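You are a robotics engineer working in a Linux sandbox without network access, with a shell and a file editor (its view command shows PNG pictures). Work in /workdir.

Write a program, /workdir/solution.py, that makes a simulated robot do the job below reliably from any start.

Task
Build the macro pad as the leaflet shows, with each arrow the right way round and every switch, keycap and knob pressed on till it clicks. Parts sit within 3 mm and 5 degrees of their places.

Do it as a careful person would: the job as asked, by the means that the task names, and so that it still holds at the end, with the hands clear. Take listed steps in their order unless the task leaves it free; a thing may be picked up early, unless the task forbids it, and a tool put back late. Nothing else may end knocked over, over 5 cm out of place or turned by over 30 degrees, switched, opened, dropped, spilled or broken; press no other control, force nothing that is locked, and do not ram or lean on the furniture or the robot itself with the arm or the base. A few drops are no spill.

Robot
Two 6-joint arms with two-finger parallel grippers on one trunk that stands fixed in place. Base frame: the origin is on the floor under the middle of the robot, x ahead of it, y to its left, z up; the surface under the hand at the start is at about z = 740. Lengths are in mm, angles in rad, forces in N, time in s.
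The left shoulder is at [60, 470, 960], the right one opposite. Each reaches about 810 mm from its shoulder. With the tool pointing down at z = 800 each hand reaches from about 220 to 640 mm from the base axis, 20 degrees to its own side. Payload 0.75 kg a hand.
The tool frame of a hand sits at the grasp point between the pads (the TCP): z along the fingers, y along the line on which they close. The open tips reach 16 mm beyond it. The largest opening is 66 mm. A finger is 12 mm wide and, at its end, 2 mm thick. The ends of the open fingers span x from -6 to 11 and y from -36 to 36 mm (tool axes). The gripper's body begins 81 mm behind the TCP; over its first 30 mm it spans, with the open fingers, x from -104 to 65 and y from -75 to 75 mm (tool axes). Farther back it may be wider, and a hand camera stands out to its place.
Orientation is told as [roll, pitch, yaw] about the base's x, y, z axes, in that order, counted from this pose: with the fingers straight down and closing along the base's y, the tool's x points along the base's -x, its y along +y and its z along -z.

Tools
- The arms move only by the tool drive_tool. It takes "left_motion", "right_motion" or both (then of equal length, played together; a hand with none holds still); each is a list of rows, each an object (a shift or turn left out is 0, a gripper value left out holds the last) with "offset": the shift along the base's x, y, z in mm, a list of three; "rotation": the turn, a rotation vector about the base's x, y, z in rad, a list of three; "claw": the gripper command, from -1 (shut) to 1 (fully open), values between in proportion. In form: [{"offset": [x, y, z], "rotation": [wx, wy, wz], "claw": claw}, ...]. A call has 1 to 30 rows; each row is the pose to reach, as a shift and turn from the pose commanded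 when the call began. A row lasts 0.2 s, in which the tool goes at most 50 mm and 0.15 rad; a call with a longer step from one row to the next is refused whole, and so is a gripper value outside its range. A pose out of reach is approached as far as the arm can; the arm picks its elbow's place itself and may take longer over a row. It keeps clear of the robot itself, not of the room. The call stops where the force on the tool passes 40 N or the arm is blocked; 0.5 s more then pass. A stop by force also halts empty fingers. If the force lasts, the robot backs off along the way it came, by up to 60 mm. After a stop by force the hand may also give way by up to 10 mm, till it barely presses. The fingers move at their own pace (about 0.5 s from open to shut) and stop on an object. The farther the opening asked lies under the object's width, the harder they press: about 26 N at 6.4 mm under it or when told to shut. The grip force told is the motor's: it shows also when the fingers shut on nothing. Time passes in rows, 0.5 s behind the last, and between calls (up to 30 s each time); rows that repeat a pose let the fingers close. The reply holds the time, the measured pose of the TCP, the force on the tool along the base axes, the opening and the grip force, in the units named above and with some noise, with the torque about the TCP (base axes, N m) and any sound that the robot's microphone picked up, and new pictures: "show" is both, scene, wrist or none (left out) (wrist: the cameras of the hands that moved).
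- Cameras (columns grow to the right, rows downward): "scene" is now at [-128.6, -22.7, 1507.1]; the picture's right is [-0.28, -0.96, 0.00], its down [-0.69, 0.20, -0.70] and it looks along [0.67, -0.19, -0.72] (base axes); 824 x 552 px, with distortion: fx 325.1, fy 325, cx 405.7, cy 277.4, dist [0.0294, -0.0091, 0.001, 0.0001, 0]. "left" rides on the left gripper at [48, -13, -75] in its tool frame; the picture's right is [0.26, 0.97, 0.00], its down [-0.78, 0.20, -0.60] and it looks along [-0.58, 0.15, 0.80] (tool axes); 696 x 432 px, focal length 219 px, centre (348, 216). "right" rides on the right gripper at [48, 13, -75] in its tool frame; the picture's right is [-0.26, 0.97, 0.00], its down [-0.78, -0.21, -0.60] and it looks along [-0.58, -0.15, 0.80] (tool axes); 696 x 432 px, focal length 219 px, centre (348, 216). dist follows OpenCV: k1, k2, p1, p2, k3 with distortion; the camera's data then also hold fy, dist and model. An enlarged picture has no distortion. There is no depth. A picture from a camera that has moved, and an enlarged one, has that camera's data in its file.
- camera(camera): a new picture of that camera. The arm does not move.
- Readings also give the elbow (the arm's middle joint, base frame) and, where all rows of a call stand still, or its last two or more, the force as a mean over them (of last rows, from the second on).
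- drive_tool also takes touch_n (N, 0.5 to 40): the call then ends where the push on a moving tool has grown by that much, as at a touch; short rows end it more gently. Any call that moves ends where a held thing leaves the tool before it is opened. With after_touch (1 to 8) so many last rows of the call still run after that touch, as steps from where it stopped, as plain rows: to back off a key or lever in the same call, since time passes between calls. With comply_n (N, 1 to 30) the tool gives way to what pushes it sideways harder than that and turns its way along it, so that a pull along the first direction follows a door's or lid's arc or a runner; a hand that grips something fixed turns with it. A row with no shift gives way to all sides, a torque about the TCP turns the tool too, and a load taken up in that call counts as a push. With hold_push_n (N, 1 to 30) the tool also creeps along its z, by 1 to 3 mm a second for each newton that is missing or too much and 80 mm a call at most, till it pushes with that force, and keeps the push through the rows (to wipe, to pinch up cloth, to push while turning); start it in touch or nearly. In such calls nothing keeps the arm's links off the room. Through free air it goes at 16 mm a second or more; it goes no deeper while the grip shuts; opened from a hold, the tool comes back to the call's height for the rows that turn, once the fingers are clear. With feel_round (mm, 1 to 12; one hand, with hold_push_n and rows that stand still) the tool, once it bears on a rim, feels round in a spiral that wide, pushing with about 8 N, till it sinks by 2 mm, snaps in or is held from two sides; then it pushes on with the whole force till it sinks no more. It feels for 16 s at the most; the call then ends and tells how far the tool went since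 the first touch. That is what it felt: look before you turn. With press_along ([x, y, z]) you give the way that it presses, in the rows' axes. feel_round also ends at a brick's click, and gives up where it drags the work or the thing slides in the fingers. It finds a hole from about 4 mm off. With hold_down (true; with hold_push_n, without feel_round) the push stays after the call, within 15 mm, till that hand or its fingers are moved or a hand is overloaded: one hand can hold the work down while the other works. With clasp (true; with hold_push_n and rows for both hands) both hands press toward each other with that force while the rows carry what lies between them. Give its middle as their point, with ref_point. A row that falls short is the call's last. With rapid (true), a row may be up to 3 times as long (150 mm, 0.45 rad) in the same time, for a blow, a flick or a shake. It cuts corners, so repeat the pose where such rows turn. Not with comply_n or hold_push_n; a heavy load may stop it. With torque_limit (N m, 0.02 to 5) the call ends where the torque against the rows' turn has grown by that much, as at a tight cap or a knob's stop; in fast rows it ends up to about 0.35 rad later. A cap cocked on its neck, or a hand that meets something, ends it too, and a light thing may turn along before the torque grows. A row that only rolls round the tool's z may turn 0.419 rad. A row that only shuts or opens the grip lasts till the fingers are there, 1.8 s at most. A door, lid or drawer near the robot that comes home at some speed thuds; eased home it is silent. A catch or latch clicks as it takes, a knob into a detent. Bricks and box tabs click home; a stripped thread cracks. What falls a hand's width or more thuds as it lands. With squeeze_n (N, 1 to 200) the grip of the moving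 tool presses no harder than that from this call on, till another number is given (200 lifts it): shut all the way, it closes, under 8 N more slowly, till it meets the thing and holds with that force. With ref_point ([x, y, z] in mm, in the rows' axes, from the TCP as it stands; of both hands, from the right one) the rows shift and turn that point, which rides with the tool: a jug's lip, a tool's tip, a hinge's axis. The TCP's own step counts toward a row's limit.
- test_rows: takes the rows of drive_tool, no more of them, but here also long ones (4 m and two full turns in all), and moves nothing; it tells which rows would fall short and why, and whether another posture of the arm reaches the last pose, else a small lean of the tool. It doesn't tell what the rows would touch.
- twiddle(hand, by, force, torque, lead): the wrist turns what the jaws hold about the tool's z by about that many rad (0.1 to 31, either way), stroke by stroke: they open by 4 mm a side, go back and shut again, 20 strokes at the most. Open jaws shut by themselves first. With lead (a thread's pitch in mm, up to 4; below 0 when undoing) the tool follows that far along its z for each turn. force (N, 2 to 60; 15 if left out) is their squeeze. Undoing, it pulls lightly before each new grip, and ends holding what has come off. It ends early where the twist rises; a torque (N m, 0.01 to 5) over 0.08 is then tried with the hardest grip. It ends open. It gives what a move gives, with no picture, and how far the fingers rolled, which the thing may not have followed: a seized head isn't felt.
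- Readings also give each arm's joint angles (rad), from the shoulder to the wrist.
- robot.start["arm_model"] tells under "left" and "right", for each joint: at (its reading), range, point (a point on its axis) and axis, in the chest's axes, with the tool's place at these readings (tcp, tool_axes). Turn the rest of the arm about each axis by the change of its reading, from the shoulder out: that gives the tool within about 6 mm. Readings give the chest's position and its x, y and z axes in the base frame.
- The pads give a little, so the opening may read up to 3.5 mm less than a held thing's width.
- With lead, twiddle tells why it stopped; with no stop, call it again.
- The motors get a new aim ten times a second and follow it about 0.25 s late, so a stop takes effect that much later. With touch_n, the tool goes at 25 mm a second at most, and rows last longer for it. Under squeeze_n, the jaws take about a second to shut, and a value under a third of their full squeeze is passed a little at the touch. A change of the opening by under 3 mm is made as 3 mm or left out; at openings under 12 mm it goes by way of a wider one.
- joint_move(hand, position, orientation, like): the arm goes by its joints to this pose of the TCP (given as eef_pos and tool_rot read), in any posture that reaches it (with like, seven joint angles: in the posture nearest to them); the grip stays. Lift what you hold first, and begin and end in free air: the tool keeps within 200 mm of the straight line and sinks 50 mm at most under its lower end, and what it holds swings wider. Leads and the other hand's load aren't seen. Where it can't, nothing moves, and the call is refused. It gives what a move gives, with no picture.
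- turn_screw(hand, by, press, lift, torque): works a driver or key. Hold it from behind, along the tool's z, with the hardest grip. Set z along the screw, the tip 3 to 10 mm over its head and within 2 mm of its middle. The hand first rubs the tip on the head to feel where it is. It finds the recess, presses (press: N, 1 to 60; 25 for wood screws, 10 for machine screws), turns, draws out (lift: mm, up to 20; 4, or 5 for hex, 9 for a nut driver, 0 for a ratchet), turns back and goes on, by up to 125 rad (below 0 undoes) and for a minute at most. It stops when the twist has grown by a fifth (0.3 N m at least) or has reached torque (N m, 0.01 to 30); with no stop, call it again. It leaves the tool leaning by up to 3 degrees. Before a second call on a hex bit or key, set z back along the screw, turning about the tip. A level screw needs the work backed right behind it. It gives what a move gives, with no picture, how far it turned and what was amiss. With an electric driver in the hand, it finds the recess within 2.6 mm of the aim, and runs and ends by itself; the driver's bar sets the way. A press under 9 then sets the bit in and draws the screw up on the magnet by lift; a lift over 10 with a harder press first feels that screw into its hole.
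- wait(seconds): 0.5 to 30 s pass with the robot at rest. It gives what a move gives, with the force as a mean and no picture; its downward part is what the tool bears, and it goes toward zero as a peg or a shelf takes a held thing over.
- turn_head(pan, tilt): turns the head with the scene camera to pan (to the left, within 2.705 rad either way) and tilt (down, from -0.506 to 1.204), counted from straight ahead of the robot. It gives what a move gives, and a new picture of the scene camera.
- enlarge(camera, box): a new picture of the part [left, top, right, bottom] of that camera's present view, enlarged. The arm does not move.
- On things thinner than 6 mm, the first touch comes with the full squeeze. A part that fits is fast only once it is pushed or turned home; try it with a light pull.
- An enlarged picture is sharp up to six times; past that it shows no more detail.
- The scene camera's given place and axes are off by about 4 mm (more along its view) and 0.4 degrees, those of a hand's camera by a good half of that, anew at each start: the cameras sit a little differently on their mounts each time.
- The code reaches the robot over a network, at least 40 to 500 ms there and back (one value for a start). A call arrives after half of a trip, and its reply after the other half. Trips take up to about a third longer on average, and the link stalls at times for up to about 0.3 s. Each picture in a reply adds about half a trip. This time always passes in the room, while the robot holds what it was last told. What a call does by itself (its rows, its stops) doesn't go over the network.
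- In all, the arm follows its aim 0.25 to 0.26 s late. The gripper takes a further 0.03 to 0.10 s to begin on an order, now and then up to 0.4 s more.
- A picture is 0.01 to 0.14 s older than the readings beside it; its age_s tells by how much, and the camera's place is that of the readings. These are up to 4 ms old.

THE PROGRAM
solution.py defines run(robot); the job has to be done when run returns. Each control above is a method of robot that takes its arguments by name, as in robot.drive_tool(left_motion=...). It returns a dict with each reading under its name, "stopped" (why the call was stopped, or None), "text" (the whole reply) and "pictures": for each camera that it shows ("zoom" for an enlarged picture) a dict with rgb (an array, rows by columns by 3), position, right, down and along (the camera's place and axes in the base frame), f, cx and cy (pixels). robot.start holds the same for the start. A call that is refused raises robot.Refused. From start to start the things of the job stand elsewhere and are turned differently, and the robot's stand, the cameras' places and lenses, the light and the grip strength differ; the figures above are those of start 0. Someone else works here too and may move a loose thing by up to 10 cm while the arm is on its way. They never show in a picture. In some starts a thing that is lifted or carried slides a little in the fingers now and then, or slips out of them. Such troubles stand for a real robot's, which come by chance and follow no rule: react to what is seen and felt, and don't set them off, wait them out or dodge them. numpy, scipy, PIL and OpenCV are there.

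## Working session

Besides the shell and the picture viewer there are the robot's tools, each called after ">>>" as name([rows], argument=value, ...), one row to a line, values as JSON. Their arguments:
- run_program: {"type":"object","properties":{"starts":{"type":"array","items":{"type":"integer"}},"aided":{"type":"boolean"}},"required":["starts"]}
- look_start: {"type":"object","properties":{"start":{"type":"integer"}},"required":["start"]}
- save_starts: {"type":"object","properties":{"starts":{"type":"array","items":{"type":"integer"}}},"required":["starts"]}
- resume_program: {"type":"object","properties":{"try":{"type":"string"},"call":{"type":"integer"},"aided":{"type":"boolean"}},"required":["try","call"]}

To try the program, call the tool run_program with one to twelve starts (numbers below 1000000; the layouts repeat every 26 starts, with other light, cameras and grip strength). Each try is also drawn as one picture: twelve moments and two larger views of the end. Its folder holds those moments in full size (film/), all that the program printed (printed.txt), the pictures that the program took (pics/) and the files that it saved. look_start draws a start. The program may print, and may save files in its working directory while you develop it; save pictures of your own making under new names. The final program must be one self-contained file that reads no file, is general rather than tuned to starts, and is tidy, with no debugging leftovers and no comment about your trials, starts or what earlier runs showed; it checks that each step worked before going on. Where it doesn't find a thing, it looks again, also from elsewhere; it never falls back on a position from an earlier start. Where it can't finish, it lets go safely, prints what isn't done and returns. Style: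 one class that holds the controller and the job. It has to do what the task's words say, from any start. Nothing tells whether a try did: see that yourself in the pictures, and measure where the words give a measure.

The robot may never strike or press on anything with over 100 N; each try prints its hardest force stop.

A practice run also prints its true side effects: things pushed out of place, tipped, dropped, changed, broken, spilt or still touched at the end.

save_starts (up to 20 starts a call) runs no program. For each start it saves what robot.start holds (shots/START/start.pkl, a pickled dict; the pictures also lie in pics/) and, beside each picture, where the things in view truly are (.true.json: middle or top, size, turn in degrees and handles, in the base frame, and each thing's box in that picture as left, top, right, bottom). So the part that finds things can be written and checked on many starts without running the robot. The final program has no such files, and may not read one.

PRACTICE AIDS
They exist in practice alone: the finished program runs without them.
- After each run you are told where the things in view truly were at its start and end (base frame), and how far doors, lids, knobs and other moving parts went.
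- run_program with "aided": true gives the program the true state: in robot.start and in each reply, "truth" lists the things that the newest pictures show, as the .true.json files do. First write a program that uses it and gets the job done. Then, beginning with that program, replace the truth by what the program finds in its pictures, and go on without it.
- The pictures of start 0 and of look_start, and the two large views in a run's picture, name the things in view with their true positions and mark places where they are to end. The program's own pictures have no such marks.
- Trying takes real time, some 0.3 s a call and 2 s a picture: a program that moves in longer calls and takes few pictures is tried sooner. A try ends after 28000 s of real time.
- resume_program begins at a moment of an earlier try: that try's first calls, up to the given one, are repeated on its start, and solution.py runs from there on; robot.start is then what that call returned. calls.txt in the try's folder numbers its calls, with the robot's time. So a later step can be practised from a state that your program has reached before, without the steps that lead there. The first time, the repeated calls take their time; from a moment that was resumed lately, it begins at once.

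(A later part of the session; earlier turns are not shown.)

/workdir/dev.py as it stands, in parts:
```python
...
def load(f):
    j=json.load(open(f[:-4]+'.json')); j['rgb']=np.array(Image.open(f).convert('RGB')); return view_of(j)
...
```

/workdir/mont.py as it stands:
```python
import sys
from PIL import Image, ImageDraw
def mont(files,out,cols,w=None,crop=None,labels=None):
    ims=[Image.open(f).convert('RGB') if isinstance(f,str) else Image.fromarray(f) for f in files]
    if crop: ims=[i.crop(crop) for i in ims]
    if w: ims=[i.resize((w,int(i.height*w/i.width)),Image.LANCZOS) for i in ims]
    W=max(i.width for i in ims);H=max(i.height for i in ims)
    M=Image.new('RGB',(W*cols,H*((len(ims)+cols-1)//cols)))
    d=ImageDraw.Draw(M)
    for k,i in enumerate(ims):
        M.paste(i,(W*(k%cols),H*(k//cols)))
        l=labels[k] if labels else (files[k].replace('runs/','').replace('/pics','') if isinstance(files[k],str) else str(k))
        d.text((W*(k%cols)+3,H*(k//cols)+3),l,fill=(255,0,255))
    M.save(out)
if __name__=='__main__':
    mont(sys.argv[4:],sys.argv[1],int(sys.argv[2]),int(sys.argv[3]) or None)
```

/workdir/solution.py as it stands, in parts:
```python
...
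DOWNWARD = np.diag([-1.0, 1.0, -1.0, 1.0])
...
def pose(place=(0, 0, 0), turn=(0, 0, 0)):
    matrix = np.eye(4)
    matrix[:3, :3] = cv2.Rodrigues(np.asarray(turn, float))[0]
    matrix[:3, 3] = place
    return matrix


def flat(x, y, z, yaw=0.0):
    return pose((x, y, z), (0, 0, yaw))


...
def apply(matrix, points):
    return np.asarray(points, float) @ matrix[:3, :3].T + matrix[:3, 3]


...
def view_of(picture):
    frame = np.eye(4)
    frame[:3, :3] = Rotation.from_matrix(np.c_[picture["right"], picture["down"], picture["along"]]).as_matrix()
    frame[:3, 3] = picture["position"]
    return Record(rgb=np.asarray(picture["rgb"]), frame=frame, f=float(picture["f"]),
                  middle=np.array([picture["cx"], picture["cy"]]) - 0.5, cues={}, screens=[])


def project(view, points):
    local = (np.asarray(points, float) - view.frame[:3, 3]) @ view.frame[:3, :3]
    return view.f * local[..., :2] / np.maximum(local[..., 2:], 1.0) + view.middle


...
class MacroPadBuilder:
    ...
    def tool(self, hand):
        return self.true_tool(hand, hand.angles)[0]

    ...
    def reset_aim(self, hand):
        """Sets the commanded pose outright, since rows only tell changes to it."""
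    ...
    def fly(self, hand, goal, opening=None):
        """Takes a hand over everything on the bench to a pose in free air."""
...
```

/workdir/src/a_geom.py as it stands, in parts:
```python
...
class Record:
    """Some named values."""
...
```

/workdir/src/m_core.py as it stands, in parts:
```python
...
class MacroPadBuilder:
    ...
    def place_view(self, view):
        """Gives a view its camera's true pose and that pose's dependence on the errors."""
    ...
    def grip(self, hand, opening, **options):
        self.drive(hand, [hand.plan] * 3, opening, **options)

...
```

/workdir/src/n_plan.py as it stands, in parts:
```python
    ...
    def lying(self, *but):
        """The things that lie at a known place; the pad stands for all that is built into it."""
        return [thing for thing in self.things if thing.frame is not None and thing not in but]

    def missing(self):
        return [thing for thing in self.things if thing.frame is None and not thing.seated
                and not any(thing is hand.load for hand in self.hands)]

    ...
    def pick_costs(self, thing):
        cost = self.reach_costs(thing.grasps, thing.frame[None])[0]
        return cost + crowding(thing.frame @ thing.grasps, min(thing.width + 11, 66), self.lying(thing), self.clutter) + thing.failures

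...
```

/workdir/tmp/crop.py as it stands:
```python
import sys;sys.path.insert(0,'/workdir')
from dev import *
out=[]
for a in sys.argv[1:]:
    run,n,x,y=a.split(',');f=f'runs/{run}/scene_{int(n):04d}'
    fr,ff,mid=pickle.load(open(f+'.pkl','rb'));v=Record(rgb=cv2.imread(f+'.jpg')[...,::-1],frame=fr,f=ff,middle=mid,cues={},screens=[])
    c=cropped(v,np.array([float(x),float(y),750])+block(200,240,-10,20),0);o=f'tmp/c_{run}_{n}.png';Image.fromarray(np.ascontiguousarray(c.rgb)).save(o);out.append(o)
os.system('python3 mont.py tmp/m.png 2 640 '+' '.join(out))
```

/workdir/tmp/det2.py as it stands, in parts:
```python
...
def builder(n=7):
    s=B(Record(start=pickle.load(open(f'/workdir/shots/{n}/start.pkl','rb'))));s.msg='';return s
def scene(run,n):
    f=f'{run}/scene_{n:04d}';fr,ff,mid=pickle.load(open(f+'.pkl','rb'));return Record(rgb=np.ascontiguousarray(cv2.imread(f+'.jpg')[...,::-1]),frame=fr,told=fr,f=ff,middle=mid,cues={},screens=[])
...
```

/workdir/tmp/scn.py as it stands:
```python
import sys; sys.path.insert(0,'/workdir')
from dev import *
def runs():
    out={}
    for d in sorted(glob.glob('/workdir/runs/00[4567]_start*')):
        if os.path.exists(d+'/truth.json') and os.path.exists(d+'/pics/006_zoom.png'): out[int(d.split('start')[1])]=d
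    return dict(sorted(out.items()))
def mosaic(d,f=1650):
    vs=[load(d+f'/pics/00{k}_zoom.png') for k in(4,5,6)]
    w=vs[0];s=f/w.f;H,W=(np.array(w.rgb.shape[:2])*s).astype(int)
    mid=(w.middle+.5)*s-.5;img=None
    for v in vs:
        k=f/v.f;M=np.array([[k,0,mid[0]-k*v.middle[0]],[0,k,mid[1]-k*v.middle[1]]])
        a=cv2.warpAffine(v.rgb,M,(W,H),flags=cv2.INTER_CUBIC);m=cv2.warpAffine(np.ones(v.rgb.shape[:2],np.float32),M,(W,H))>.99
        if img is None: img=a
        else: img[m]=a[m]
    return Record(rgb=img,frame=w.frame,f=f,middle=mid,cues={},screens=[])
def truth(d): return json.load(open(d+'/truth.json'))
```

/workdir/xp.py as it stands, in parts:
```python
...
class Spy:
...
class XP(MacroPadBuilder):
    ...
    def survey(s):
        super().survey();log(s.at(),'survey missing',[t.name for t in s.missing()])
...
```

View /workdir/tmp/m.png

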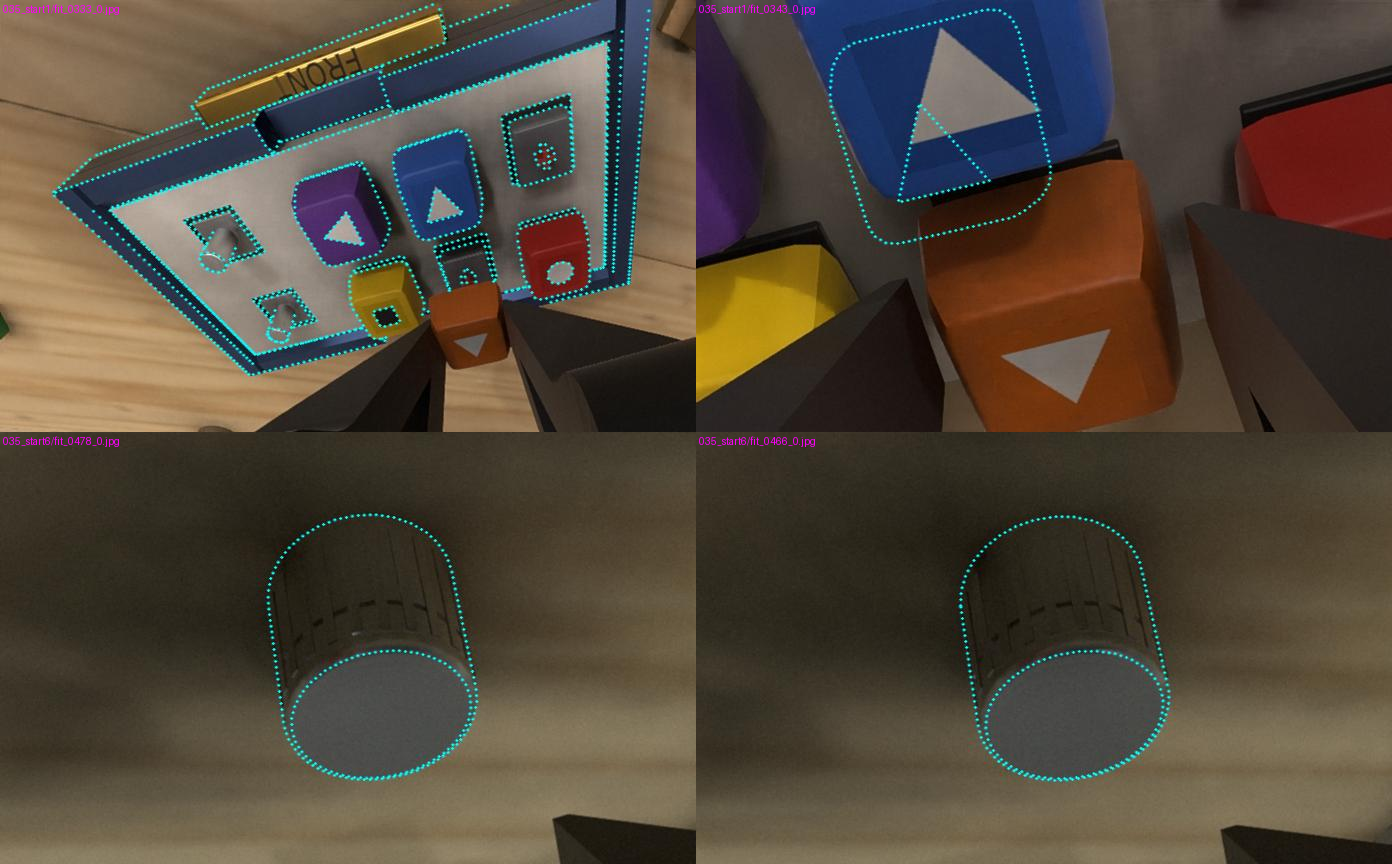

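View /workdir/runs/035_start6/film/11_1000s.png

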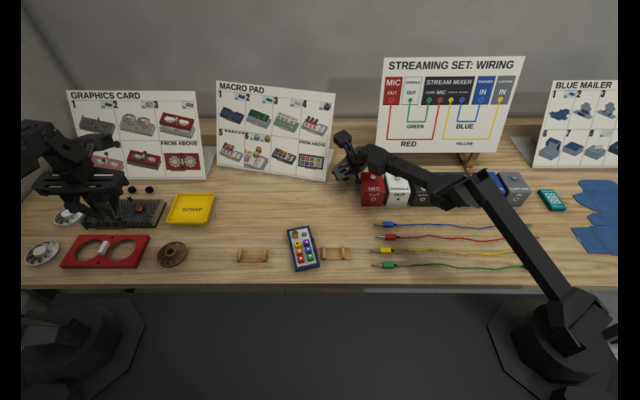

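```bash
cd /workdir && cat src/d_arm.py src/b_shapes.py; tail -5 runs/035_start6/calls.txt | cut -c1-300
```

```text
# ---------------------------------------------------------------- the arms' kinematics

def arm_of(model, chest):
    """The six joints of an arm in the base frame, with the tool's pose at the model's joint angles."""
    used = [index for index, (low, high) in enumerate(model["range"]) if high > low]
    points, axes = apply(chest, model["point"])[used], np.array(model["axis"])[used] @ chest[:3, :3].T
    tool = np.eye(4)
    tool[:3, :3] = Rotation.from_matrix(np.array(model["tool_axes"]).T).as_matrix()
    tool[:3, 3] = model["tcp"]
    tool = chest @ tool
    links = norm(np.diff([points[1], points[2], points[4], tool[:3, 3]], axis=0))
    arm = Record(points=points, axes=axes / norm(axes)[:, None], tool=tool, shoulder=points[1], links=links,
                 at=np.array(model["at"])[used], limits=np.array(model["range"])[used])
    arm.zero = arm.at[:5] - bends(arm, tool)
    return arm


def chain(arm, angles):
    """The tool's pose at these joint angles, and its shift and turn per radian of each joint."""
    frame, points, axes = np.eye(4), [], []
    for point, axis, angle in zip(arm.points, arm.axes, angles - arm.at):
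        points.append(apply(frame, point))
        axes.append(frame[:3, :3] @ axis)
        turn = pose(turn=axis * angle)
        turn[:3, 3] = point - turn[:3, :3] @ point
        frame = frame @ turn
    tool = frame @ arm.tool
    return tool, np.c_[np.cross(axes, tool[:3, 3] - points), axes].T


def wrist_of(arm, tool):
    """The wrist's middle as seen from the shoulder."""
    return tool[:3, 3] - arm.links[2] * tool[:3, 2] - arm.shoulder


def bends(arm, tool):
    """The first five joint angles, up to constants, from the triangle of shoulder, elbow and wrist."""
    upper, lower, _ = arm.links
    wrist = wrist_of(arm, tool)
    span = min(norm(wrist), upper + lower - 1)
    bearing, slope = np.arctan2(wrist[1], wrist[0]), np.arcsin(wrist[2] / norm(wrist))
    rise = slope + np.arccos((upper ** 2 + span ** 2 - lower ** 2) / (2 * upper * span))
    fall = slope - np.arccos((lower ** 2 + span ** 2 - upper ** 2) / (2 * lower * span))
    ahead, left, up = tool[:3, 2] @ (flat(0, 0, 0, bearing) @ pose(turn=(0, -fall, 0)))[:3, :3]
    side = np.sign(arm.axes[0, 2])
    return np.array([side * bearing, -rise, rise - fall, side * np.arctan2(left, -up), np.arccos(np.clip(ahead, -1, 1))])


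def solve(arm, tool):
    """The joint angles for a pose of the tool, with the elbow up."""
    angles = np.r_[bends(arm, tool) + arm.zero, 0.0]
    reached, slopes = chain(arm, angles)
    angles[5] = gap(reached, tool)[3:] @ slopes[3:, 5]
    scale = np.array([1, 1, 1, 200, 200, 200.0])
    for _ in range(2):
        reached, slopes = chain(arm, angles)
        slopes = slopes * scale[:, None]
        step = np.linalg.solve(slopes.T @ slopes + 4 * np.eye(6), slopes.T @ (gap(reached, tool) * scale))
        angles = angles + np.clip(step, -0.02, 0.02)
    return angles


# ---------------------------------------------------------------- shapes of the parts and the fingers

CAP_TINTS = {"red": (1.12, -0.13), "orange": (0.61, -0.82), "yellow": (0.19, -1.42),
             "green": (-0.67, -0.59), "blue": (-0.38, 0.54), "purple": (0.4, 0.63)}
TINTS = {**CAP_TINTS, "gold": (0.24, -0.76), "case": (-0.19, 0.31), "board": (-0.6, -0.38), "grey": (0.04, -0.03)}
CUE_WEIGHTS = {"white": (0, 0.3, 0.7), "dark": (-0.4, -0.4, -0.2), "light": (0.3, 0.3, 0.4), "stem": (1.4, -0.7, -0.7),
               "navy": (-1, 0, 1), "board": (-1, 1, 0), "stripe": (0.7, 0, 0.3), "gold": (0.5, 0.5, -1)}
CUES = ["any", *CUE_WEIGHTS, *CAP_TINTS]

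CAP_MARKS = {"red": "dot", "orange": np.pi / 2, "yellow": "square", "green": np.pi, "blue": -np.pi / 2, "purple": 0.0}
KEY_SPOTS = [(x, y) for y in (13.5, -13.5) for x in (-46.0, -21.0, 4.0)]
KNOB_SPOTS = {"gold": (40.0, 13.5), "silver": (40.0, -13.5)}
CASE_FLOOR, CASE_RIM, BOARD_TOP, CAP_SEAT, KNOB_SEAT = 11.9, 20.6, 13.9, 23.3, 21.1
FINGERTIP = 16.0


def rectangle(width, depth, z, x=0.0, y=0.0):
    return np.array([[x + sx * width / 2, y + sy * depth / 2, z] for sx, sy in ((-1, -1), (1, -1), (1, 1), (-1, 1))])


def block(width, depth, bottom, top, x=0.0, y=0.0):
    return np.r_[rectangle(width, depth, bottom, x, y), rectangle(width, depth, top, x, y)]


def circle(radius, z, x=0.0, y=0.0, count=32):
    angles = np.arange(count) * 2 * np.pi / count
    return np.c_[x + radius * np.cos(angles), y + radius * np.sin(angles), np.full(count, z)]


def rounded(width, radius, z):
    angles = np.arange(4)[:, None] * np.pi / 2 + np.linspace(0, np.pi / 2, 4)
    middles = (width / 2 - radius) * np.array([[1, 1], [-1, 1], [-1, -1], [1, -1]])
    rim = middles[:, None] + radius * np.stack([np.cos(angles), np.sin(angles)], -1)
    return np.c_[rim.reshape(-1, 2), np.full(16, z)]


def planes_of(corners, margin=-0.12):
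    planes = np.unique(ConvexHull(corners).equations.round(4), axis=0)
    return planes - [0, 0, 0, margin]


def placed(solids, frame):
    back = inverse(frame)
    return [planes @ back for planes in solids]


def make_shape(solids=(), outlines=(), loops=(), strokes=()):
    """Solids screen what is behind them; outlines of convex bodies, closed loops and open strokes are the edges."""
    corners, lines, hulls = [], [], []
    for kind, items in (("outline", outlines), ("loop", loops), ("stroke", strokes)):
        for points, cue in items:
            members = np.arange(len(points)) + len(corners)
            corners.extend(points)
            if kind == "outline":
                hulls.append((members, CUES.index(cue)))
            else:
                pairs = list(zip(members, np.roll(members, -1)))
                lines.extend((a, b, CUES.index(cue)) for a, b in (pairs if kind == "loop" else pairs[:-1]))
    return Record(corners=np.array(corners, float), lines=np.array(lines, int).reshape(-1, 3), outlines=hulls,
                  solids=[planes_of(points) for points in solids])


def combined(members):
    """One shape from several, each given with its pose."""
    whole = Record(corners=np.zeros((0, 3)), lines=np.zeros((0, 3), int), outlines=[], solids=[])
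    for shape, frame in members:
        first = len(whole.corners)
        whole.corners = np.r_[whole.corners, apply(frame, shape.corners)]
        whole.lines = np.r_[whole.lines, shape.lines + [first, first, 0]]
        whole.outlines += [(ring + first, cue) for ring, cue in shape.outlines]
        whole.solids += placed(shape.solids, frame)
    return whole


def plate_shape():
    body = block(124, 56, 0, 5)
    holes = [rectangle(14.5, 14.5, 5, *spot) for spot in KEY_SPOTS]
    holes += [rectangle(14, 14, 5, *spot) for spot in KNOB_SPOTS.values()]
    return make_shape([body], [], [(body[4:], "white")] + [(hole[::-1], "white") for hole in holes])


def board_shape():
    body = block(124, 56, 0, 2)
    cans = [block(12, 12, 2, 7, *spot) for spot in KNOB_SPOTS.values()]
    shafts = [np.r_[circle(3, 2, *spot, 12), circle(3, 18.6, *spot, 12)] for spot in KNOB_SPOTS.values()]
    return make_shape([body] + cans + shafts, [(body, "board")] + [(shaft, "any") for shaft in shafts],
                      [(rectangle(14, 14, 2, *spot), "stripe") for spot in KEY_SPOTS]
                      + [(can[4:], "any") for can in cans] + [(shaft[12:], "any") for shaft in shafts])


def case_shape():
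    long, wide, x, y, bevel, notch = 69.3, 35.3, 62.3, 28.3, 2.0, 15.0
    floor, rim, low = CASE_FLOOR, CASE_RIM, CASE_RIM - bevel
    bar = block(59.4, 4.5, 0, floor, 0, -wide - 2.25)
    solids = [block(2 * long, 2 * wide, 0, floor), bar]
    lines = []
    strokes = [([[notch, wide, floor], [-notch, wide, floor]], "navy"),
               ([[-notch, -wide, floor], [notch, -wide, floor]], "navy")]
    for sx in (1, -1):
        end = ((long, floor), (long, rim), (x + bevel, rim), (x, low), (x, floor))
        side = ((wide, floor), (wide, rim), (y + bevel, rim), (y, low), (y, floor))
        solids.append(np.array([[sx * a, b, z] for b in (-wide, wide) for a, z in end]))
        lines += [[[sx * a, -b, z], [sx * a, b, z]] for (a, z), (b, _) in zip(end[1:], side[1:])]
        strokes.append((sx * np.array([[long, -wide, 0], [long, wide, 0], [-long, wide, 0]]), "dark"))
        for sy in (1, -1):
            solids.append(np.array([[sx * a, sy * b, z] for a in (notch, long) for b, z in side]))
            lines += [[[sx * notch, sy * b, z] for b, z in side], [[sx * long, sy * wide, z] for z in (0, rim)]]
            lines += [[[sx * notch, sy * b, z], [sx * a, sy * b, z]]
                      for a, b, z in ((long, wide, rim), (x, y, low), (x, y, floor))]
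    return make_shape(solids, [(bar, "gold")], [], strokes + [(line, "any") for line in lines])


def switch_shape():
    foot = np.r_[rounded(13.8, 0.5, 0.15), rounded(13.8, 0.5, 5)]
    flange = block(15.4, 15.4, 5.1, 6.4)
    housing = np.r_[rounded(13.2, 1, 6.4), rounded(13.4, 1, 10.2), rounded(12.6, 0.7, 11.05), rounded(11.5, 0.05, 11.4)]
    stem = [block(3.9, 1.1, 11.4, 15), block(1.1, 3.9, 11.4, 15)]
    return make_shape([foot, flange, housing] + stem,
                      [(foot, "dark"), (flange, "dark"), (housing, "any")] + [(bar, "stem") for bar in stem])


def cap_shape(colour):
    top, mark = 11.4, CAP_MARKS[colour]
    body = np.r_[rounded(18.2, 2.6, 0), rounded(18, 2.6, 2.4), rounded(15.8, 2.4, top - 0.6), rounded(14, 1.5, top)]
    if mark == "dot":
        loop = (circle(3.4, top), "white")
    elif mark == "square":
        loop = (rectangle(6.1, 6.1, top), "dark")
    else:
        base = 0.6 * abs(np.sin(mark)) - 4.05
        loop = (apply(flat(0, 0, top, mark), [[3.95, 0, 0], [base, 4.35, 0], [base, -4.35, 0]]), "white")
    return make_shape([body], [(body, colour)], [loop])


def knob_shape():
    body = np.r_[circle(9.5, 0), circle(9.5, 14.9), circle(9.3, 15.4), circle(8.8, 15.6)]
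    return make_shape([body], [(body, "any")], [(body[-32:], "any")])


def finger_points(points, side, opening):
    """Points of a finger, given as x, depth behind its tip's gripping edge and z, in the tool frame."""
    return np.asarray(points, float) * [1, side, 1] + [0, side * opening / 2, 0]


def fingertips_shape(opening):
    rim = [[-8.4, 2.0, -4], [-1.4, 0, 16], [8.5, 0, 16], [8.5, 1.4, 16], [12.7, 10.1, -4]]
    return make_shape(strokes=[(finger_points(rim, side, opening), "any") for side in (1, -1)])


def finger_solids(opening, margin):
    wedge = [[x, depth, z] for z, xs, depths in ((16, (-1.4, 8.5), (0, 1.4)), (-39, (-20.6, 20), (5.5, 24)))
             for x in xs for depth in depths]
    root = [[x, depth, z] for x, z in ((-24, -39), (20, -39), (27, -45), (28, -54), (20, -90), (-18, -90))
            for depth in (6.2, 27)]
    return [planes_of(finger_points(part, side, opening), margin) for side in (1, -1) for part in (wedge, root)]
486 994.7 s drive_tool
487 996.0 s drive_tool
488 997.7 s drive_tool
489 999.1 s drive_tool
490 1000.4 s drive_tool
```

```bash
cd /workdir && ls runs/035_start6/scene_04* runs/035_start6/ck_04*; python3 tmp/crop.py 035_start6,476,600,-150 035_start6,476,620,-100; cat tmp/det2.py | head -30; cat runs/035_start6/printed.txt | tail -5 | cut -c1-200
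```

```text
runs/035_start6/ck_0446.ck
runs/035_start6/ck_0463.ck
runs/035_start6/ck_0476.ck
runs/035_start6/scene_0441.jpg
runs/035_start6/scene_0441.pkl
runs/035_start6/scene_0476.jpg
runs/035_start6/scene_0476.pkl
# survey on saved scenes of runs, with the state of the checkpoint before it
import sys,time;sys.path.insert(0,'/workdir')
from dev import *
for _f in sorted(glob.glob('/workdir/src/[m-z]_*.py')): pass
exec(compile(''.join(open(f).read() for f in sorted(glob.glob('/workdir/src/[m-z]_*.py'))),'core','exec'))
class B(MacroPadBuilder):
    def adopt(s,view,things,sightings):
        s.msg+=f' {things[0].name[:3]}:'+','.join(f'{int(100*f.score)}' for f in sightings[max(len(things)-1,0):len(things)+1]);super().adopt(view,things,sightings)
def builder(n=7):
    s=B(Record(start=pickle.load(open(f'/workdir/shots/{n}/start.pkl','rb'))));s.msg='';return s
def scene(run,n):
    f=f'{run}/scene_{n:04d}';fr,ff,mid=pickle.load(open(f+'.pkl','rb'));return Record(rgb=np.ascontiguousarray(cv2.imread(f+'.jpg')[...,::-1]),frame=fr,told=fr,f=ff,middle=mid,cues={},screens=[])
if __name__=='__main__':
  for a in sys.argv[1:]:
    run,*ns=a.split(',');run='runs/'+run;_,_,T=run_data(run)
    for n in [int(x) for x in ns] or [int(f[-8:-4]) for f in sorted(glob.glob(run+'/scene_*.jpg'))]:
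        s=builder();cks=[f for f in sorted(glob.glob(run+'/ck_*.ck')) if int(f[-7:-3])>=n] or sorted(glob.glob(run+'/ck_*.ck'))[-1:]
        old=pickle.load(open(cks[0],'rb'))
        for t,o in zip(s.things,old['things']):
            if o.seated: s.count_in(t)
        v=scene(run,n);v.eye=s.head;s.place_view(v);t0=time.time();s.find_things(v)
        print(run[-7:],n,f'{time.time()-t0:.0f}s',s.msg,'MISSING',[t.name for t in s.missing()],None if s.pad.frame is None else (s.pad.frame[:2,3].round(),round(np.degrees(yaw_of(s.pad.frame)))),[(t['centre'][:2],t['yaw']) for t in T.get(n,[]) if 'case' in t['name']])
    try: super().drive(h,stops,opening,**kw)
         ~~~~~~~~~~~~~^^^^^^^^^^^^^^^^^^^^^^
  File "solution.py", line 1165, in drive
    raise Mishap(reply["stopped"])
<run_path>.Mishap: stopped in row 3 (right hand): the force on the tool passed its limit at 40 N (the readings are from after the stop); the commanded pose is now the measured one
```

View /workdir/tmp/m.png

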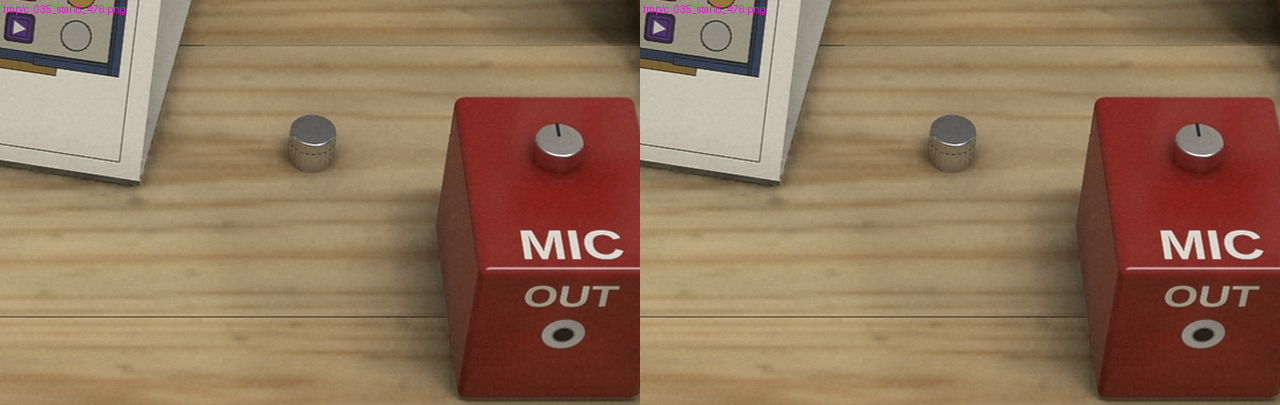

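```bash
cd /workdir && ls shots/6 shots/6/pics; python3 - <<'E'
import json,glob
for n in range(26):
    t=json.load(open(glob.glob(f'shots/{n}/pics/*scene.true.json')[0]))
    L=t if isinstance(t,list) else t.get('things',t)
    if n==6: print([ (x['name']) for x in L]); print(L[0])
    print(n,[(x['name'][:12],x.get('centre',x.get('top')),x['size'],x.get('yaw')) for x in L if 'silver' in x['name'] or 'mic' in x['name'].lower()])
E
```

```text
shots/6:
pics
start.pkl

shots/6/pics:
000_left.json
000_left.png
000_left.true.json
000_right.json
000_right.png
000_right.true.json
000_scene.json
000_scene.png
000_scene.true.json
0 []
1 [('silver knob', [555.0, -88.0, 748.0], [19.0, 19.0, 16.0], -60.0)]
2 []
3 [('silver knob', [474.0, -191.0, 748.0], [19.0, 19.0, 16.0], -56.0)]
4 []
5 []
['macro pad case', 'keypad circuit board', 'switch plate', 'red keycap', 'key switch', 'orange keycap', 'key switch', 'yellow keycap', 'key switch', 'green keycap', 'key switch', 'blue keycap', 'key switch', 'purple keycap', 'gold knob', 'silver knob']
{'name': 'macro pad case', 'centre': [474.0, 110.0, 750.0], 'size': [139.0, 76.0, 21.0], 'yaw': 139.0, 'tilt': 0, 'foot_top_z': [740.0, 761.0], 'box': [309, 204, 373, 261]}
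6 [('silver knob', [655.0, -104.0, 748.0], [19.0, 19.0, 16.0], -54.0)]
7 []
8 []
9 [('silver knob', [626.0, -147.0, 748.0], [19.0, 19.0, 16.0], -97.0)]
10 []
11 [('silver knob', [569.0, -120.0, 748.0], [19.0, 19.0, 16.0], -111.0)]
12 []
13 [('silver knob', [604.0, -263.0, 748.0], [19.0, 19.0, 16.0], -90.0)]
14 []
15 []
16 []
17 []
18 []
19 [('silver knob', [537.0, -190.0, 748.0], [19.0, 19.0, 16.0], 37.0)]
20 [('silver knob', [587.0, -88.0, 748.0], [19.0, 19.0, 16.0], -99.0)]
21 [('silver knob', [587.0, -304.0, 748.0], [19.0, 19.0, 16.0], -44.0)]
22 []
23 []
24 []
25 [('silver knob', [592.0, 62.0, 748.0], [19.0, 19.0, 16.0], -51.0)]
```

```bash
cd /workdir && cat tmp/det.py | head -30; cat tmp/pl.py | head -30; ls runs | tr '\n' ' ' | sed 's/_start/:/g' | cut -c1-1500
```

```text
import sys,time; sys.path.insert(0,'/workdir/tmp')
from scn import *
R=runs();FR=pickle.load(open('/workdir/tmp/scn_frames.pkl','rb'))
def kinds():
    T=[Record(name=k,kind=k,shape=s,symmetry=1,boxes=KINDS[k]['boxes']) for k,s in(('case',case_shape()),('board',board_shape()),('plate',plate_shape()))]
    T.append(Record(name='switch',kind='switch',shape=switch_shape(),symmetry=4))
    T+=[Record(name=c,kind='cap',shape=cap_shape(c),symmetry=4 if c in('red','yellow') else 1) for c in CAP_TINTS]
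    return T+[Record(name=c,kind='knob',shape=knob_shape(),symmetry=16) for c in KNOB_SPOTS]
def detect(v,verbose=None):
    b=bench_map(v,TABLE+10);out=[];known=None;msg=''
    for t in kinds():
        if t.kind in('case','board','plate'): S=find_large(v,b,t)
        else:
            if known is None: known=covered(v,b.height,[apply(f,k.shape.corners) for k,f,_ in out])
            S=find_small(v,b,t,known)
        n=6 if t.kind=='switch' else 1
        msg+=f' {t.name[:3]}:'+','.join(f'{int(100*s.score)}' for s in (S[:n+1] if n==1 else S[4:]))
        out+=[(t,s.frame,s.score) for s in S[:n] if s.score>(.58 if t.kind=='cap' else .45)]
    b=bench_map(v,TABLE);cl=clutter_of(b,covered(v,TABLE,[apply(f,k.shape.corners) for k,f,_ in out]))
    return out,cl,msg
if __name__=='__main__':
  ims=[];save={}
  for n in ([int(a) for a in sys.argv[1:]] or R):
    v=mosaic(R[n]);v.frame=FR[n];t0=time.time();out,cl,msg=detect(v);bad='';save[n]=([(k.name,f) for k,f,_ in out],cl)
    for t in truth(R[n]):
        c=[(k,f) for k,f,_ in out if k.name in t['name'].replace('switch plate','plate').split()]
        if t['tilt']>60 or 'fan' in t['name']: continue
        if not c: bad+=' MISS '+t['name'];continue
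        k,f=min(c,key=lambda kf:norm(kf[1][:2,3]-t['centre'][:2]))
        mid=apply(f,(k.shape.corners.min(0)+k.shape.corners.max(0))/2);e=mid-t['centre'];ey=np.degrees(wrap(yaw_of(f)-np.radians(t['yaw']),2*np.pi/k.symmetry))
import sys,time; sys.path.insert(0,'/workdir')
from dev import *
DETOUR=4.
exec(open('/workdir/src/m_core.py').read()+open('/workdir/src/n_plan.py').read()+'''
    def remaining(self):
        return [(t,t.seat) for t in self.things if t is not self.pad and not t.seated]
''')
D=pickle.load(open('/workdir/tmp/det.pkl','rb'))
for n in ([int(a) for a in sys.argv[1:]] or D):
    s=MacroPadBuilder(Record(start=pickle.load(open(f'/workdir/shots/{n}/start.pkl','rb'))));out,s.clutter=D[n];s.chance=np.random.default_rng(0)
    s.clutter[s.clutter==12]=0 if False else 12
    def mk(name,kind,seat):
        t=s.new_thing(name,kind,None);vars(t).update(vars(KINDS[kind]));t.seated=False;t.seat=seat;t.failures=0
        if name in CAP_MARKS and not isinstance(CAP_MARKS[name],str): t.symmetry=1
        for i,(k,f) in enumerate(out):
            if k==name: t.frame=f;out.pop(i);break
        return t
    s.pad=mk('case','case',None);mk('board','board',flat(0,0,11.9));s.plate=mk('plate','plate',flat(0,0,13.9))
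    for p in KEY_SPOTS: mk('switch','switch',flat(*p,13.9))
    for c,p in zip(CAP_TINTS,KEY_SPOTS): mk(c,'cap',flat(*p,23.3))
    for c,p in KNOB_SPOTS.items(): mk(c,'knob',flat(*p,21.1))
    s.front=min(apply(t.frame,footprint(t.boxes))[:,0].min() for t in s.lying())-8
    t0=time.time();w=s.best_station();F=w.stop
    print(n,f'{time.time()-t0:.0f}s',F[:2,3].round(),round(np.degrees(yaw_of(F))),'cost',round(w.cost),'case',w.hand.name[0],w.grasp[0],TILTS[w.grasp[1]],end=' | ')
    loose,near=s.in_the_way(F[None]);nf=0
    def fmt(w): return w.hand.name[0].upper()+f'{int(round(TILTS[w.grasp[1]]*10))}'+f':{w.cost:.0f}'
    for t,b in zip(loose,near[0]):
        if b:
            w=s.way_round(t,s.seat_costs(t,(F@t.seat)[None])[0],[Record(frame=F,boxes=s.pad.boxes)]);t.frame=w.stop;print('*'+t.name[:2],end=' ');nf+=1
    s.pad.frame=F
002:1 004:0 004:1 005:2 005:3 005:4 005:5 006:10 006:11 006:12 006:13 006:14 006:15 006:6 006:7 006:8 006:9 007:16 007:17 007:18 007:19 007:20 007:21 007:22 007:23 007:24 007:25 008:7 009:7 010:12 010:23 011:7 012:23 013:7 014:7 015:10 015:12 015:7 016:7 017:0 017:10 017:12 017:20 017:7 018:6 019:1 019:2 019:4 019:9 020:4 021:7 022:7 023:7 024:7 025:7 026:7 027:7 028:7 029:7 030:2 030:3 030:7 031:2 031:3 031:7 032:0 032:1 032:10 032:2 032:4 032:5 032:6 032:7 033:7 034:14 034:16 034:19 034:20 034:3 034:4 034:5 034:7 035:0 035:1 035:11 035:2 035:6 035:7 035:8 035:9 
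```

```bash
cd /workdir && cat > tmp/all.py <<'E'
# survey of all layouts from the old zooms -> tmp/all.pkl ; then pick costs
import sys,time;sys.path.insert(0,'/workdir/tmp')
from det2 import *
import scn
R=scn.runs();FR=pickle.load(open('/workdir/tmp/scn_frames.pkl','rb'))
def state(n):
    s=builder(n);v=scn.mosaic(R[n]);v=Record(rgb=v.rgb,frame=FR[n],told=FR[n],f=v.f,middle=v.middle,cues={},screens=[],eye=s.head)
    s.park=lambda h:None;s.scene_view=lambda:(s.place_view(v),v)[1];s.survey();return s,v
if __name__=='__main__':
    out={}
    for n in [int(a) for a in sys.argv[1:]] or R:
        s,v=state(n);out[n]=([t.frame for t in s.things],s.clutter,s.front)
        print(n,'missing',[t.name for t in s.missing()],[(t.name,t.frame[:2,3].round().tolist(),round(s.pick_costs(t).min(),1)) for t in s.lying() if s.pick_costs(t).min()>6],flush=True)
    pickle.dump(out,open('/workdir/tmp/all.pkl','wb'))
E
timeout 570 python3 tmp/all.py
```

```text
2 missing [] [('silver', [626.0, -22.0], np.float64(46.0))]
3 missing ['switch', 'switch', 'switch', 'switch'] []
4 missing [] []
5 missing [] []
6 missing ['switch', 'switch'] [('yellow', [587.0, -43.0], np.float64(12.6)), ('silver', [655.0, -106.0], np.float64(14.2))]
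7 missing [] []
8 missing ['switch'] [('switch', [610.0, 25.0], np.float64(9.8)), ('red', [622.0, -69.0], np.float64(50.3))]
9 missing ['switch'] [('switch', [428.0, 92.0], np.float64(7.4))]
10 missing [] []
11 missing ['switch'] [('red', [578.0, -57.0], np.float64(12.2)), ('yellow', [621.0, -42.0], np.float64(1000.0)), ('silver', [569.0, -122.0], np.float64(6.4))]
12 missing [] [('yellow', [607.0, -120.0], np.float64(11.2))]
13 missing ['switch'] [('switch', [562.0, 47.0], np.float64(10.7)), ('gold', [605.0, 98.0], np.float64(12.0))]
14 missing [] []
15 missing [] []
16 missing [] []
18 missing [] [('green', [423.0, -58.0], np.float64(6.3))]
19 missing ['switch', 'switch', 'switch'] []
20 missing ['red'] [('blue', [481.0, -226.0], np.float64(8.7))]
21 missing ['switch', 'switch', 'switch'] [('gold', [602.0, 171.0], np.float64(10.0))]
22 missing [] []
23 missing [] []
24 missing ['switch'] []
25 missing ['switch'] [('red', [598.0, -14.0], np.float64(50.3)), ('yellow', [610.0, -61.0], np.float64(13.5))]
```

```bash
cd /workdir && for n in 0 2 7 8 9 11; do echo "== $n"; grep -h 'MISHAP\|take.*cost [0-9][0-9]\|take.*cost [7-9]\|!!.*stopped' runs/035_start$n/log.txt | cut -c1-150; tail -1 runs/035_start$n/printed.txt; done
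```

```text
== 0
[80 131s] take case right 1 -0.3 cost 42.8 at [517. -63. 740.] -145 tilt 0 stop (array([ 445., -113.]), -171)
[189 361s] take switch left 0 -0.3 cost 7.4 at [505.  85. 740.] 18 tilt 0 stop (array([388.,  -8.]), -46)
   !! 283 stopped in row 2 (right hand): the force on the tool passed its limit at 40 N (the readings are from after the stop); the commanded pose is 
[283 551s] MISHAP stopped in row 2 (right hand): the force on the tool passed its limit at 40 N (the readings are from after the stop); the commanded 
[342 656s] take gold left 13 -0.15 cost 12.0 at [558. 116. 740.] -1 tilt 0 stop (array([396.,  24.]), 18)
B+P+s+s+s+s+s+s+c+c+c+c+c+c+k+k+ real 934
== 2
[28 62s] MISHAP the board is not where it was
[76 162s] take case left 4 -0.45 cost 44.1 at [531.  72. 740.] -146 tilt 0 stop (array([385.,  25.]), -58)
[110 222s] take case left 0 -0.15 cost 24.7 at [394.  33. 740.] -56 tilt 0 stop (array([366.,   7.]), -62)
[282 614s] take blue right 1 -0.3 cost 7.5 at [ 564. -107.  740.] -6 tilt 0 stop None
[299 651s] take red right 0 -0.45 cost 8.1 at [562. -54. 740.] 19 tilt 0 stop None
[334 731s] take silver right 1 -0.75 cost 51.7 at [619. -27. 740.] 0 tilt 0 stop None
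B+P+s+s+s+s+s+s+c+c+c+c+c+c+k+k+ real 972
== 7
[79 147s] take case left 1 -0.15 cost 38.9 at [472. 107. 740.] 170 tilt 0 stop (array([437., 118.]), -163)
   !! 134 stopped in row 2 (left hand): the force on the tool passed its limit at 40 N (the readings are from after the stop); the commanded pose is n
[134 270s] MISHAP stopped in row 2 (left hand): the force on the tool passed its limit at 40 N (the readings are from after the stop); the commanded p
[223 453s] take orange right 1 -0.3 cost 8.3 at [474. -13. 740.] -29 tilt 0 stop (array([300., -48.]), 80)
[254 527s] take red left 3 -0.6 cost 9.3 at [525. -11. 740.] 11 tilt 0 stop None
[300 631s] take blue right 3 0.3 cost 8.5 at [517. -96. 740.] -90 tilt 0 stop (array([308., -32.]), 101)
   !! 332 stopped in row 2 (left hand): the force on the tool passed its limit at 40 N (the readings are from after the stop); the commanded pose is n
[332 709s] MISHAP stopped in row 2 (left hand): the force on the tool passed its limit at 40 N (the readings are from after the stop); the commanded p
[383 809s] MISHAP the silver is not where it was
B+P+s+s+s+s+s+s+c+c+c+c+c+c+k-k-k+k-k-k+ real 1250
== 8
[47 104s] take case left 1 -0.45 cost 59.7 at [508.  10. 740.] -56 tilt 0 stop (array([408.,   3.]), 29)
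[136 276s] take plate right 0 -0.3 cost 38.0 at [414.   5. 757.] 29 tilt 3 stop None
[163 329s] take case right 0 -0.3 cost 28.3 at [412.   3. 740.] 29 tilt 0 stop (array([377.,  -5.]), 50)
[275 583s] take switch left 3 -0.75 cost 15.4 at [607.  22. 740.] 31 tilt 0 stop None
[294 628s] MISHAP the green is not where it was
[383 811s] take red right 0 -0.6 cost 15.3 at [618. -73. 740.] 68 tilt 0 stop None
B-B-B+P-P-P+s-s+s+s+s-s+s+s+c+c+c+c+c+c+k+k+ real 1189
== 9
[74 143s] take case left 2 -0.45 cost 63.3 at [519. -12. 740.] 75 tilt 0 stop (array([406., -11.]), 98)
[86 166s] MISHAP the board is not where it was
[96 174s] take board left 7 -0.15 cost 37.0 at [420.  -8. 754.] 105 tilt 4 stop None
[252 461s] MISHAP the switch does not snap on
[313 570s] MISHAP the switch does not snap on
   !! 392 stopped in row 3 (left hand): the force on the tool passed its limit at 40 N (the readings are from after the stop); the commanded pose is n
[392 709s] MISHAP stopped in row 3 (left hand): the force on the tool passed its limit at 40 N (the readings are from after the stop); the commanded p
[448 800s] MISHAP the seat of the switch is out of reach
[506 912s] MISHAP the fingers have missed the orange
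[611 1106s] MISHAP a part is not to be seen
[625 1113s] MISHAP a part is not to be seen
[639 1121s] MISHAP a part is not to be seen
[653 1128s] MISHAP a part is not to be seen
[667 1136s] MISHAP a part is not to be seen
[681 1143s] MISHAP a part is not to be seen
B-B-B+P+s-s+s+s-s-s-s-s-s-s-s-s-s-s+s-s+s-s-s-s+s+c+c+c+c+c+ real 1823
== 11
[54 95s] take case left 2 -0.3 cost 45.3 at [503.  69. 740.] 62 tilt 0 stop (array([496., 161.]), 13)
[249 513s] take red right 0 -0.45 cost 19.6 at [576. -52. 740.] 48 tilt 0 stop (array([388.,  56.]), 74)
[277 577s] take yellow right 2 0.75 cost 185.1 at [618. -37. 740.] 5 tilt 0 stop (array([332.,  80.]), 105)
[313 662s] take purple right 1 -0.15 cost 7.2 at [ 426. -139.  740.] -64 tilt 0 stop (array([404., -24.]), -45)
[358 760s] take silver right 15 -0.45 cost 13.9 at [ 567. -117.  740.] -1 tilt 0 stop (array([404.,  32.]), 96)
[366 780s] MISHAP the hand does not get to its place
[376 787s] take silver right 7 0.45 cost 14.1 at [ 567. -117.  740.] -1 tilt 0 stop (array([348.,  48.]), 40)
   !! 378 stopped in row 12 (right hand): the force on the tool passed its limit at 40 N (the readings are from after the stop); the commanded pose is
[378 798s] MISHAP stopped in row 12 (right hand): the force on the tool passed its limit at 40 N (the readings are from after the stop); the commanded
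[389 809s] take silver right 7 0.45 cost 14.1 at [ 567. -117.  740.] -2 tilt 0 stop (array([388.,  16.]), 27)
   !! 391 stopped in row 12 (right hand): the force on the tool passed its limit at 40 N (the readings are from after the stop); the commanded pose is
[391 820s] MISHAP stopped in row 12 (right hand): the force on the tool passed its limit at 40 N (the readings are from after the stop); the commanded
[402 830s] take silver right 7 0.45 cost 14.5 at [ 567. -117.  740.] -2 tilt 0 stop (array([380.,  24.]), 105)
[421 882s] MISHAP the silver is not where it was
B+P+s+s+s+s+s+s+c+c+c+c+c+c+k+k+ real 1214
```

```bash
cd /workdir
cat src/[a-z]_*.py xp.py > solution.py; cat >> solution.py <<'E'
def run(robot):
    s=XP(Spy(robot));h=s.hands[1]
    for x in s.hands: s.reset_aim(x)
    s.robot.turn_head(pan=-0.2,tilt=0.7)
    out=[]
    for yaw,tilt in ((0.9,0),(0.9+1.57,0),(0.9-1.57,0),(0.9-2.7,0),(0.9,-0.6),(0.9-2.7,0.6)):
        g=flat(400,-120,900,yaw)@pose(turn=(0,tilt,0))@DOWNWARD
        s.fly(h,g,30)
        w=view_of(s.robot.camera(camera='scene')['pictures']['scene'])
        c=project(w,apply(s.tool(h),(0,0,-80)));box=np.rint(np.r_[c-(90,60),c+(90,60)]).astype(int).tolist()
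        v=view_of(s.robot.enlarge(camera='scene',box=box)['pictures']['zoom'])
        out.append((v.rgb,v.frame,v.f,v.middle,s.tool(h)))
    pickle.dump(out,open('grip.pkl','wb'))
E
```

```text
(no output)
```

>>> run_program(starts=[7], aided=true)

```text
start 7: the program ran to its end; ended at 49 s after 25 calls; force stops 0; side effects: none; picture: runs/036_start7/film.png
truly, at the start (base frame, mm): macro pad case middle [470.0, 109.0, 750.0], turned 170.0 degrees; keypad circuit board middle [338.0, 306.0, 749.0], turned 147.0 degrees; switch plate middle [328.0, 60.0, 756.0], turned -87.0 degrees; key switch middle [462.0, 190.0, 748.0], turned -84.0 degrees; red keycap middle [521.0, -12.0, 746.0], turned -81.0 degrees; key switch middle [382.0, 211.0, 748.0], turned -127.0 degrees; orange keycap middle [471.0, -13.0, 746.0], turned -30.0 degrees; key switch middle [438.0, 283.0, 748.0], turned -110.0 degrees; yellow keycap middle [415.0, -25.0, 746.0], turned -67.0 degrees; key switch middle [579.0, 239.0, 748.0], turned -78.0 degrees; green keycap middle [459.0, 29.0, 746.0], turned 129.0 degrees; key switch middle [488.0, 275.0, 748.0], turned -121.0 degrees; blue keycap middle [512.0, -97.0, 746.0], turned -91.0 degrees; key switch middle [478.0, 237.0, 748.0], turned -80.0 degrees; purple keycap middle [366.0, -108.0, 746.0], turned 160.0 degrees; gold knob middle [567.0, 296.0, 748.0], turned -112.0 degrees
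truly, at the end (base frame, mm): macro pad case middle [470.0, 109.0, 750.0], turned 170.0 degrees; keypad circuit board middle [338.0, 306.0, 749.0], turned 147.0 degrees; switch plate middle [328.0, 60.0, 756.0], turned -87.0 degrees; key switch middle [462.0, 190.0, 748.0], turned -84.0 degrees; red keycap middle [521.0, -12.0, 746.0], turned -81.0 degrees; key switch middle [382.0, 211.0, 748.0], turned -127.0 degrees; orange keycap middle [471.0, -13.0, 746.0], turned -30.0 degrees; key switch middle [438.0, 283.0, 748.0], turned -110.0 degrees; yellow keycap middle [415.0, -25.0, 746.0], turned -67.0 degrees; key switch middle [579.0, 239.0, 748.0], turned -78.0 degrees; green keycap middle [459.0, 29.0, 746.0], turned 129.0 degrees; key switch middle [488.0, 275.0, 748.0], turned -121.0 degrees; blue keycap middle [512.0, -97.0, 746.0], turned -91.0 degrees; key switch middle [478.0, 237.0, 748.0], turned -80.0 degrees; purple keycap middle [366.0, -108.0, 746.0], turned 160.0 degrees; gold knob middle [567.0, 296.0, 748.0], turned -112.0 degrees
```

```bash
cd /workdir && cat > tmp/grip.py <<'E'
import sys;sys.path.insert(0,'/workdir')
from dev import *
D=pickle.load(open('runs/036_start7/grip.pkl','rb'));ims=[]
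B=eval(sys.argv[1]) if len(sys.argv)>1 else [(-104,65,-75,75,-111,-81)]
for rgb,fr,f,mid,T in D:
    v=Record(frame=fr,f=f,middle=mid);im=np.ascontiguousarray((255*(rgb/255.)**0.55).astype(np.uint8))
    for b in B:
        P=np.array([(x,y,z) for x in b[:2] for y in b[2:4] for z in b[4:]],float);U=project(v,apply(T,P))
        for i in range(8):
            for j in (1,2,4):
                if not i&j: cv2.line(im,tuple(U[i].astype(int)),tuple(U[i|j].astype(int)),(0,255,255),1,cv2.LINE_AA)
    U=project(v,apply(T,[(0,0,0),(30,0,0),(0,30,0)])).astype(int)
    cv2.line(im,tuple(U[0]),tuple(U[1]),(255,0,0),2);cv2.line(im,tuple(U[0]),tuple(U[2]),(0,255,0),2)
    ims.append(im)
mont(ims,'tmp/m.png',3,640)
E
python3 tmp/grip.py
```

```text
(no output)
```

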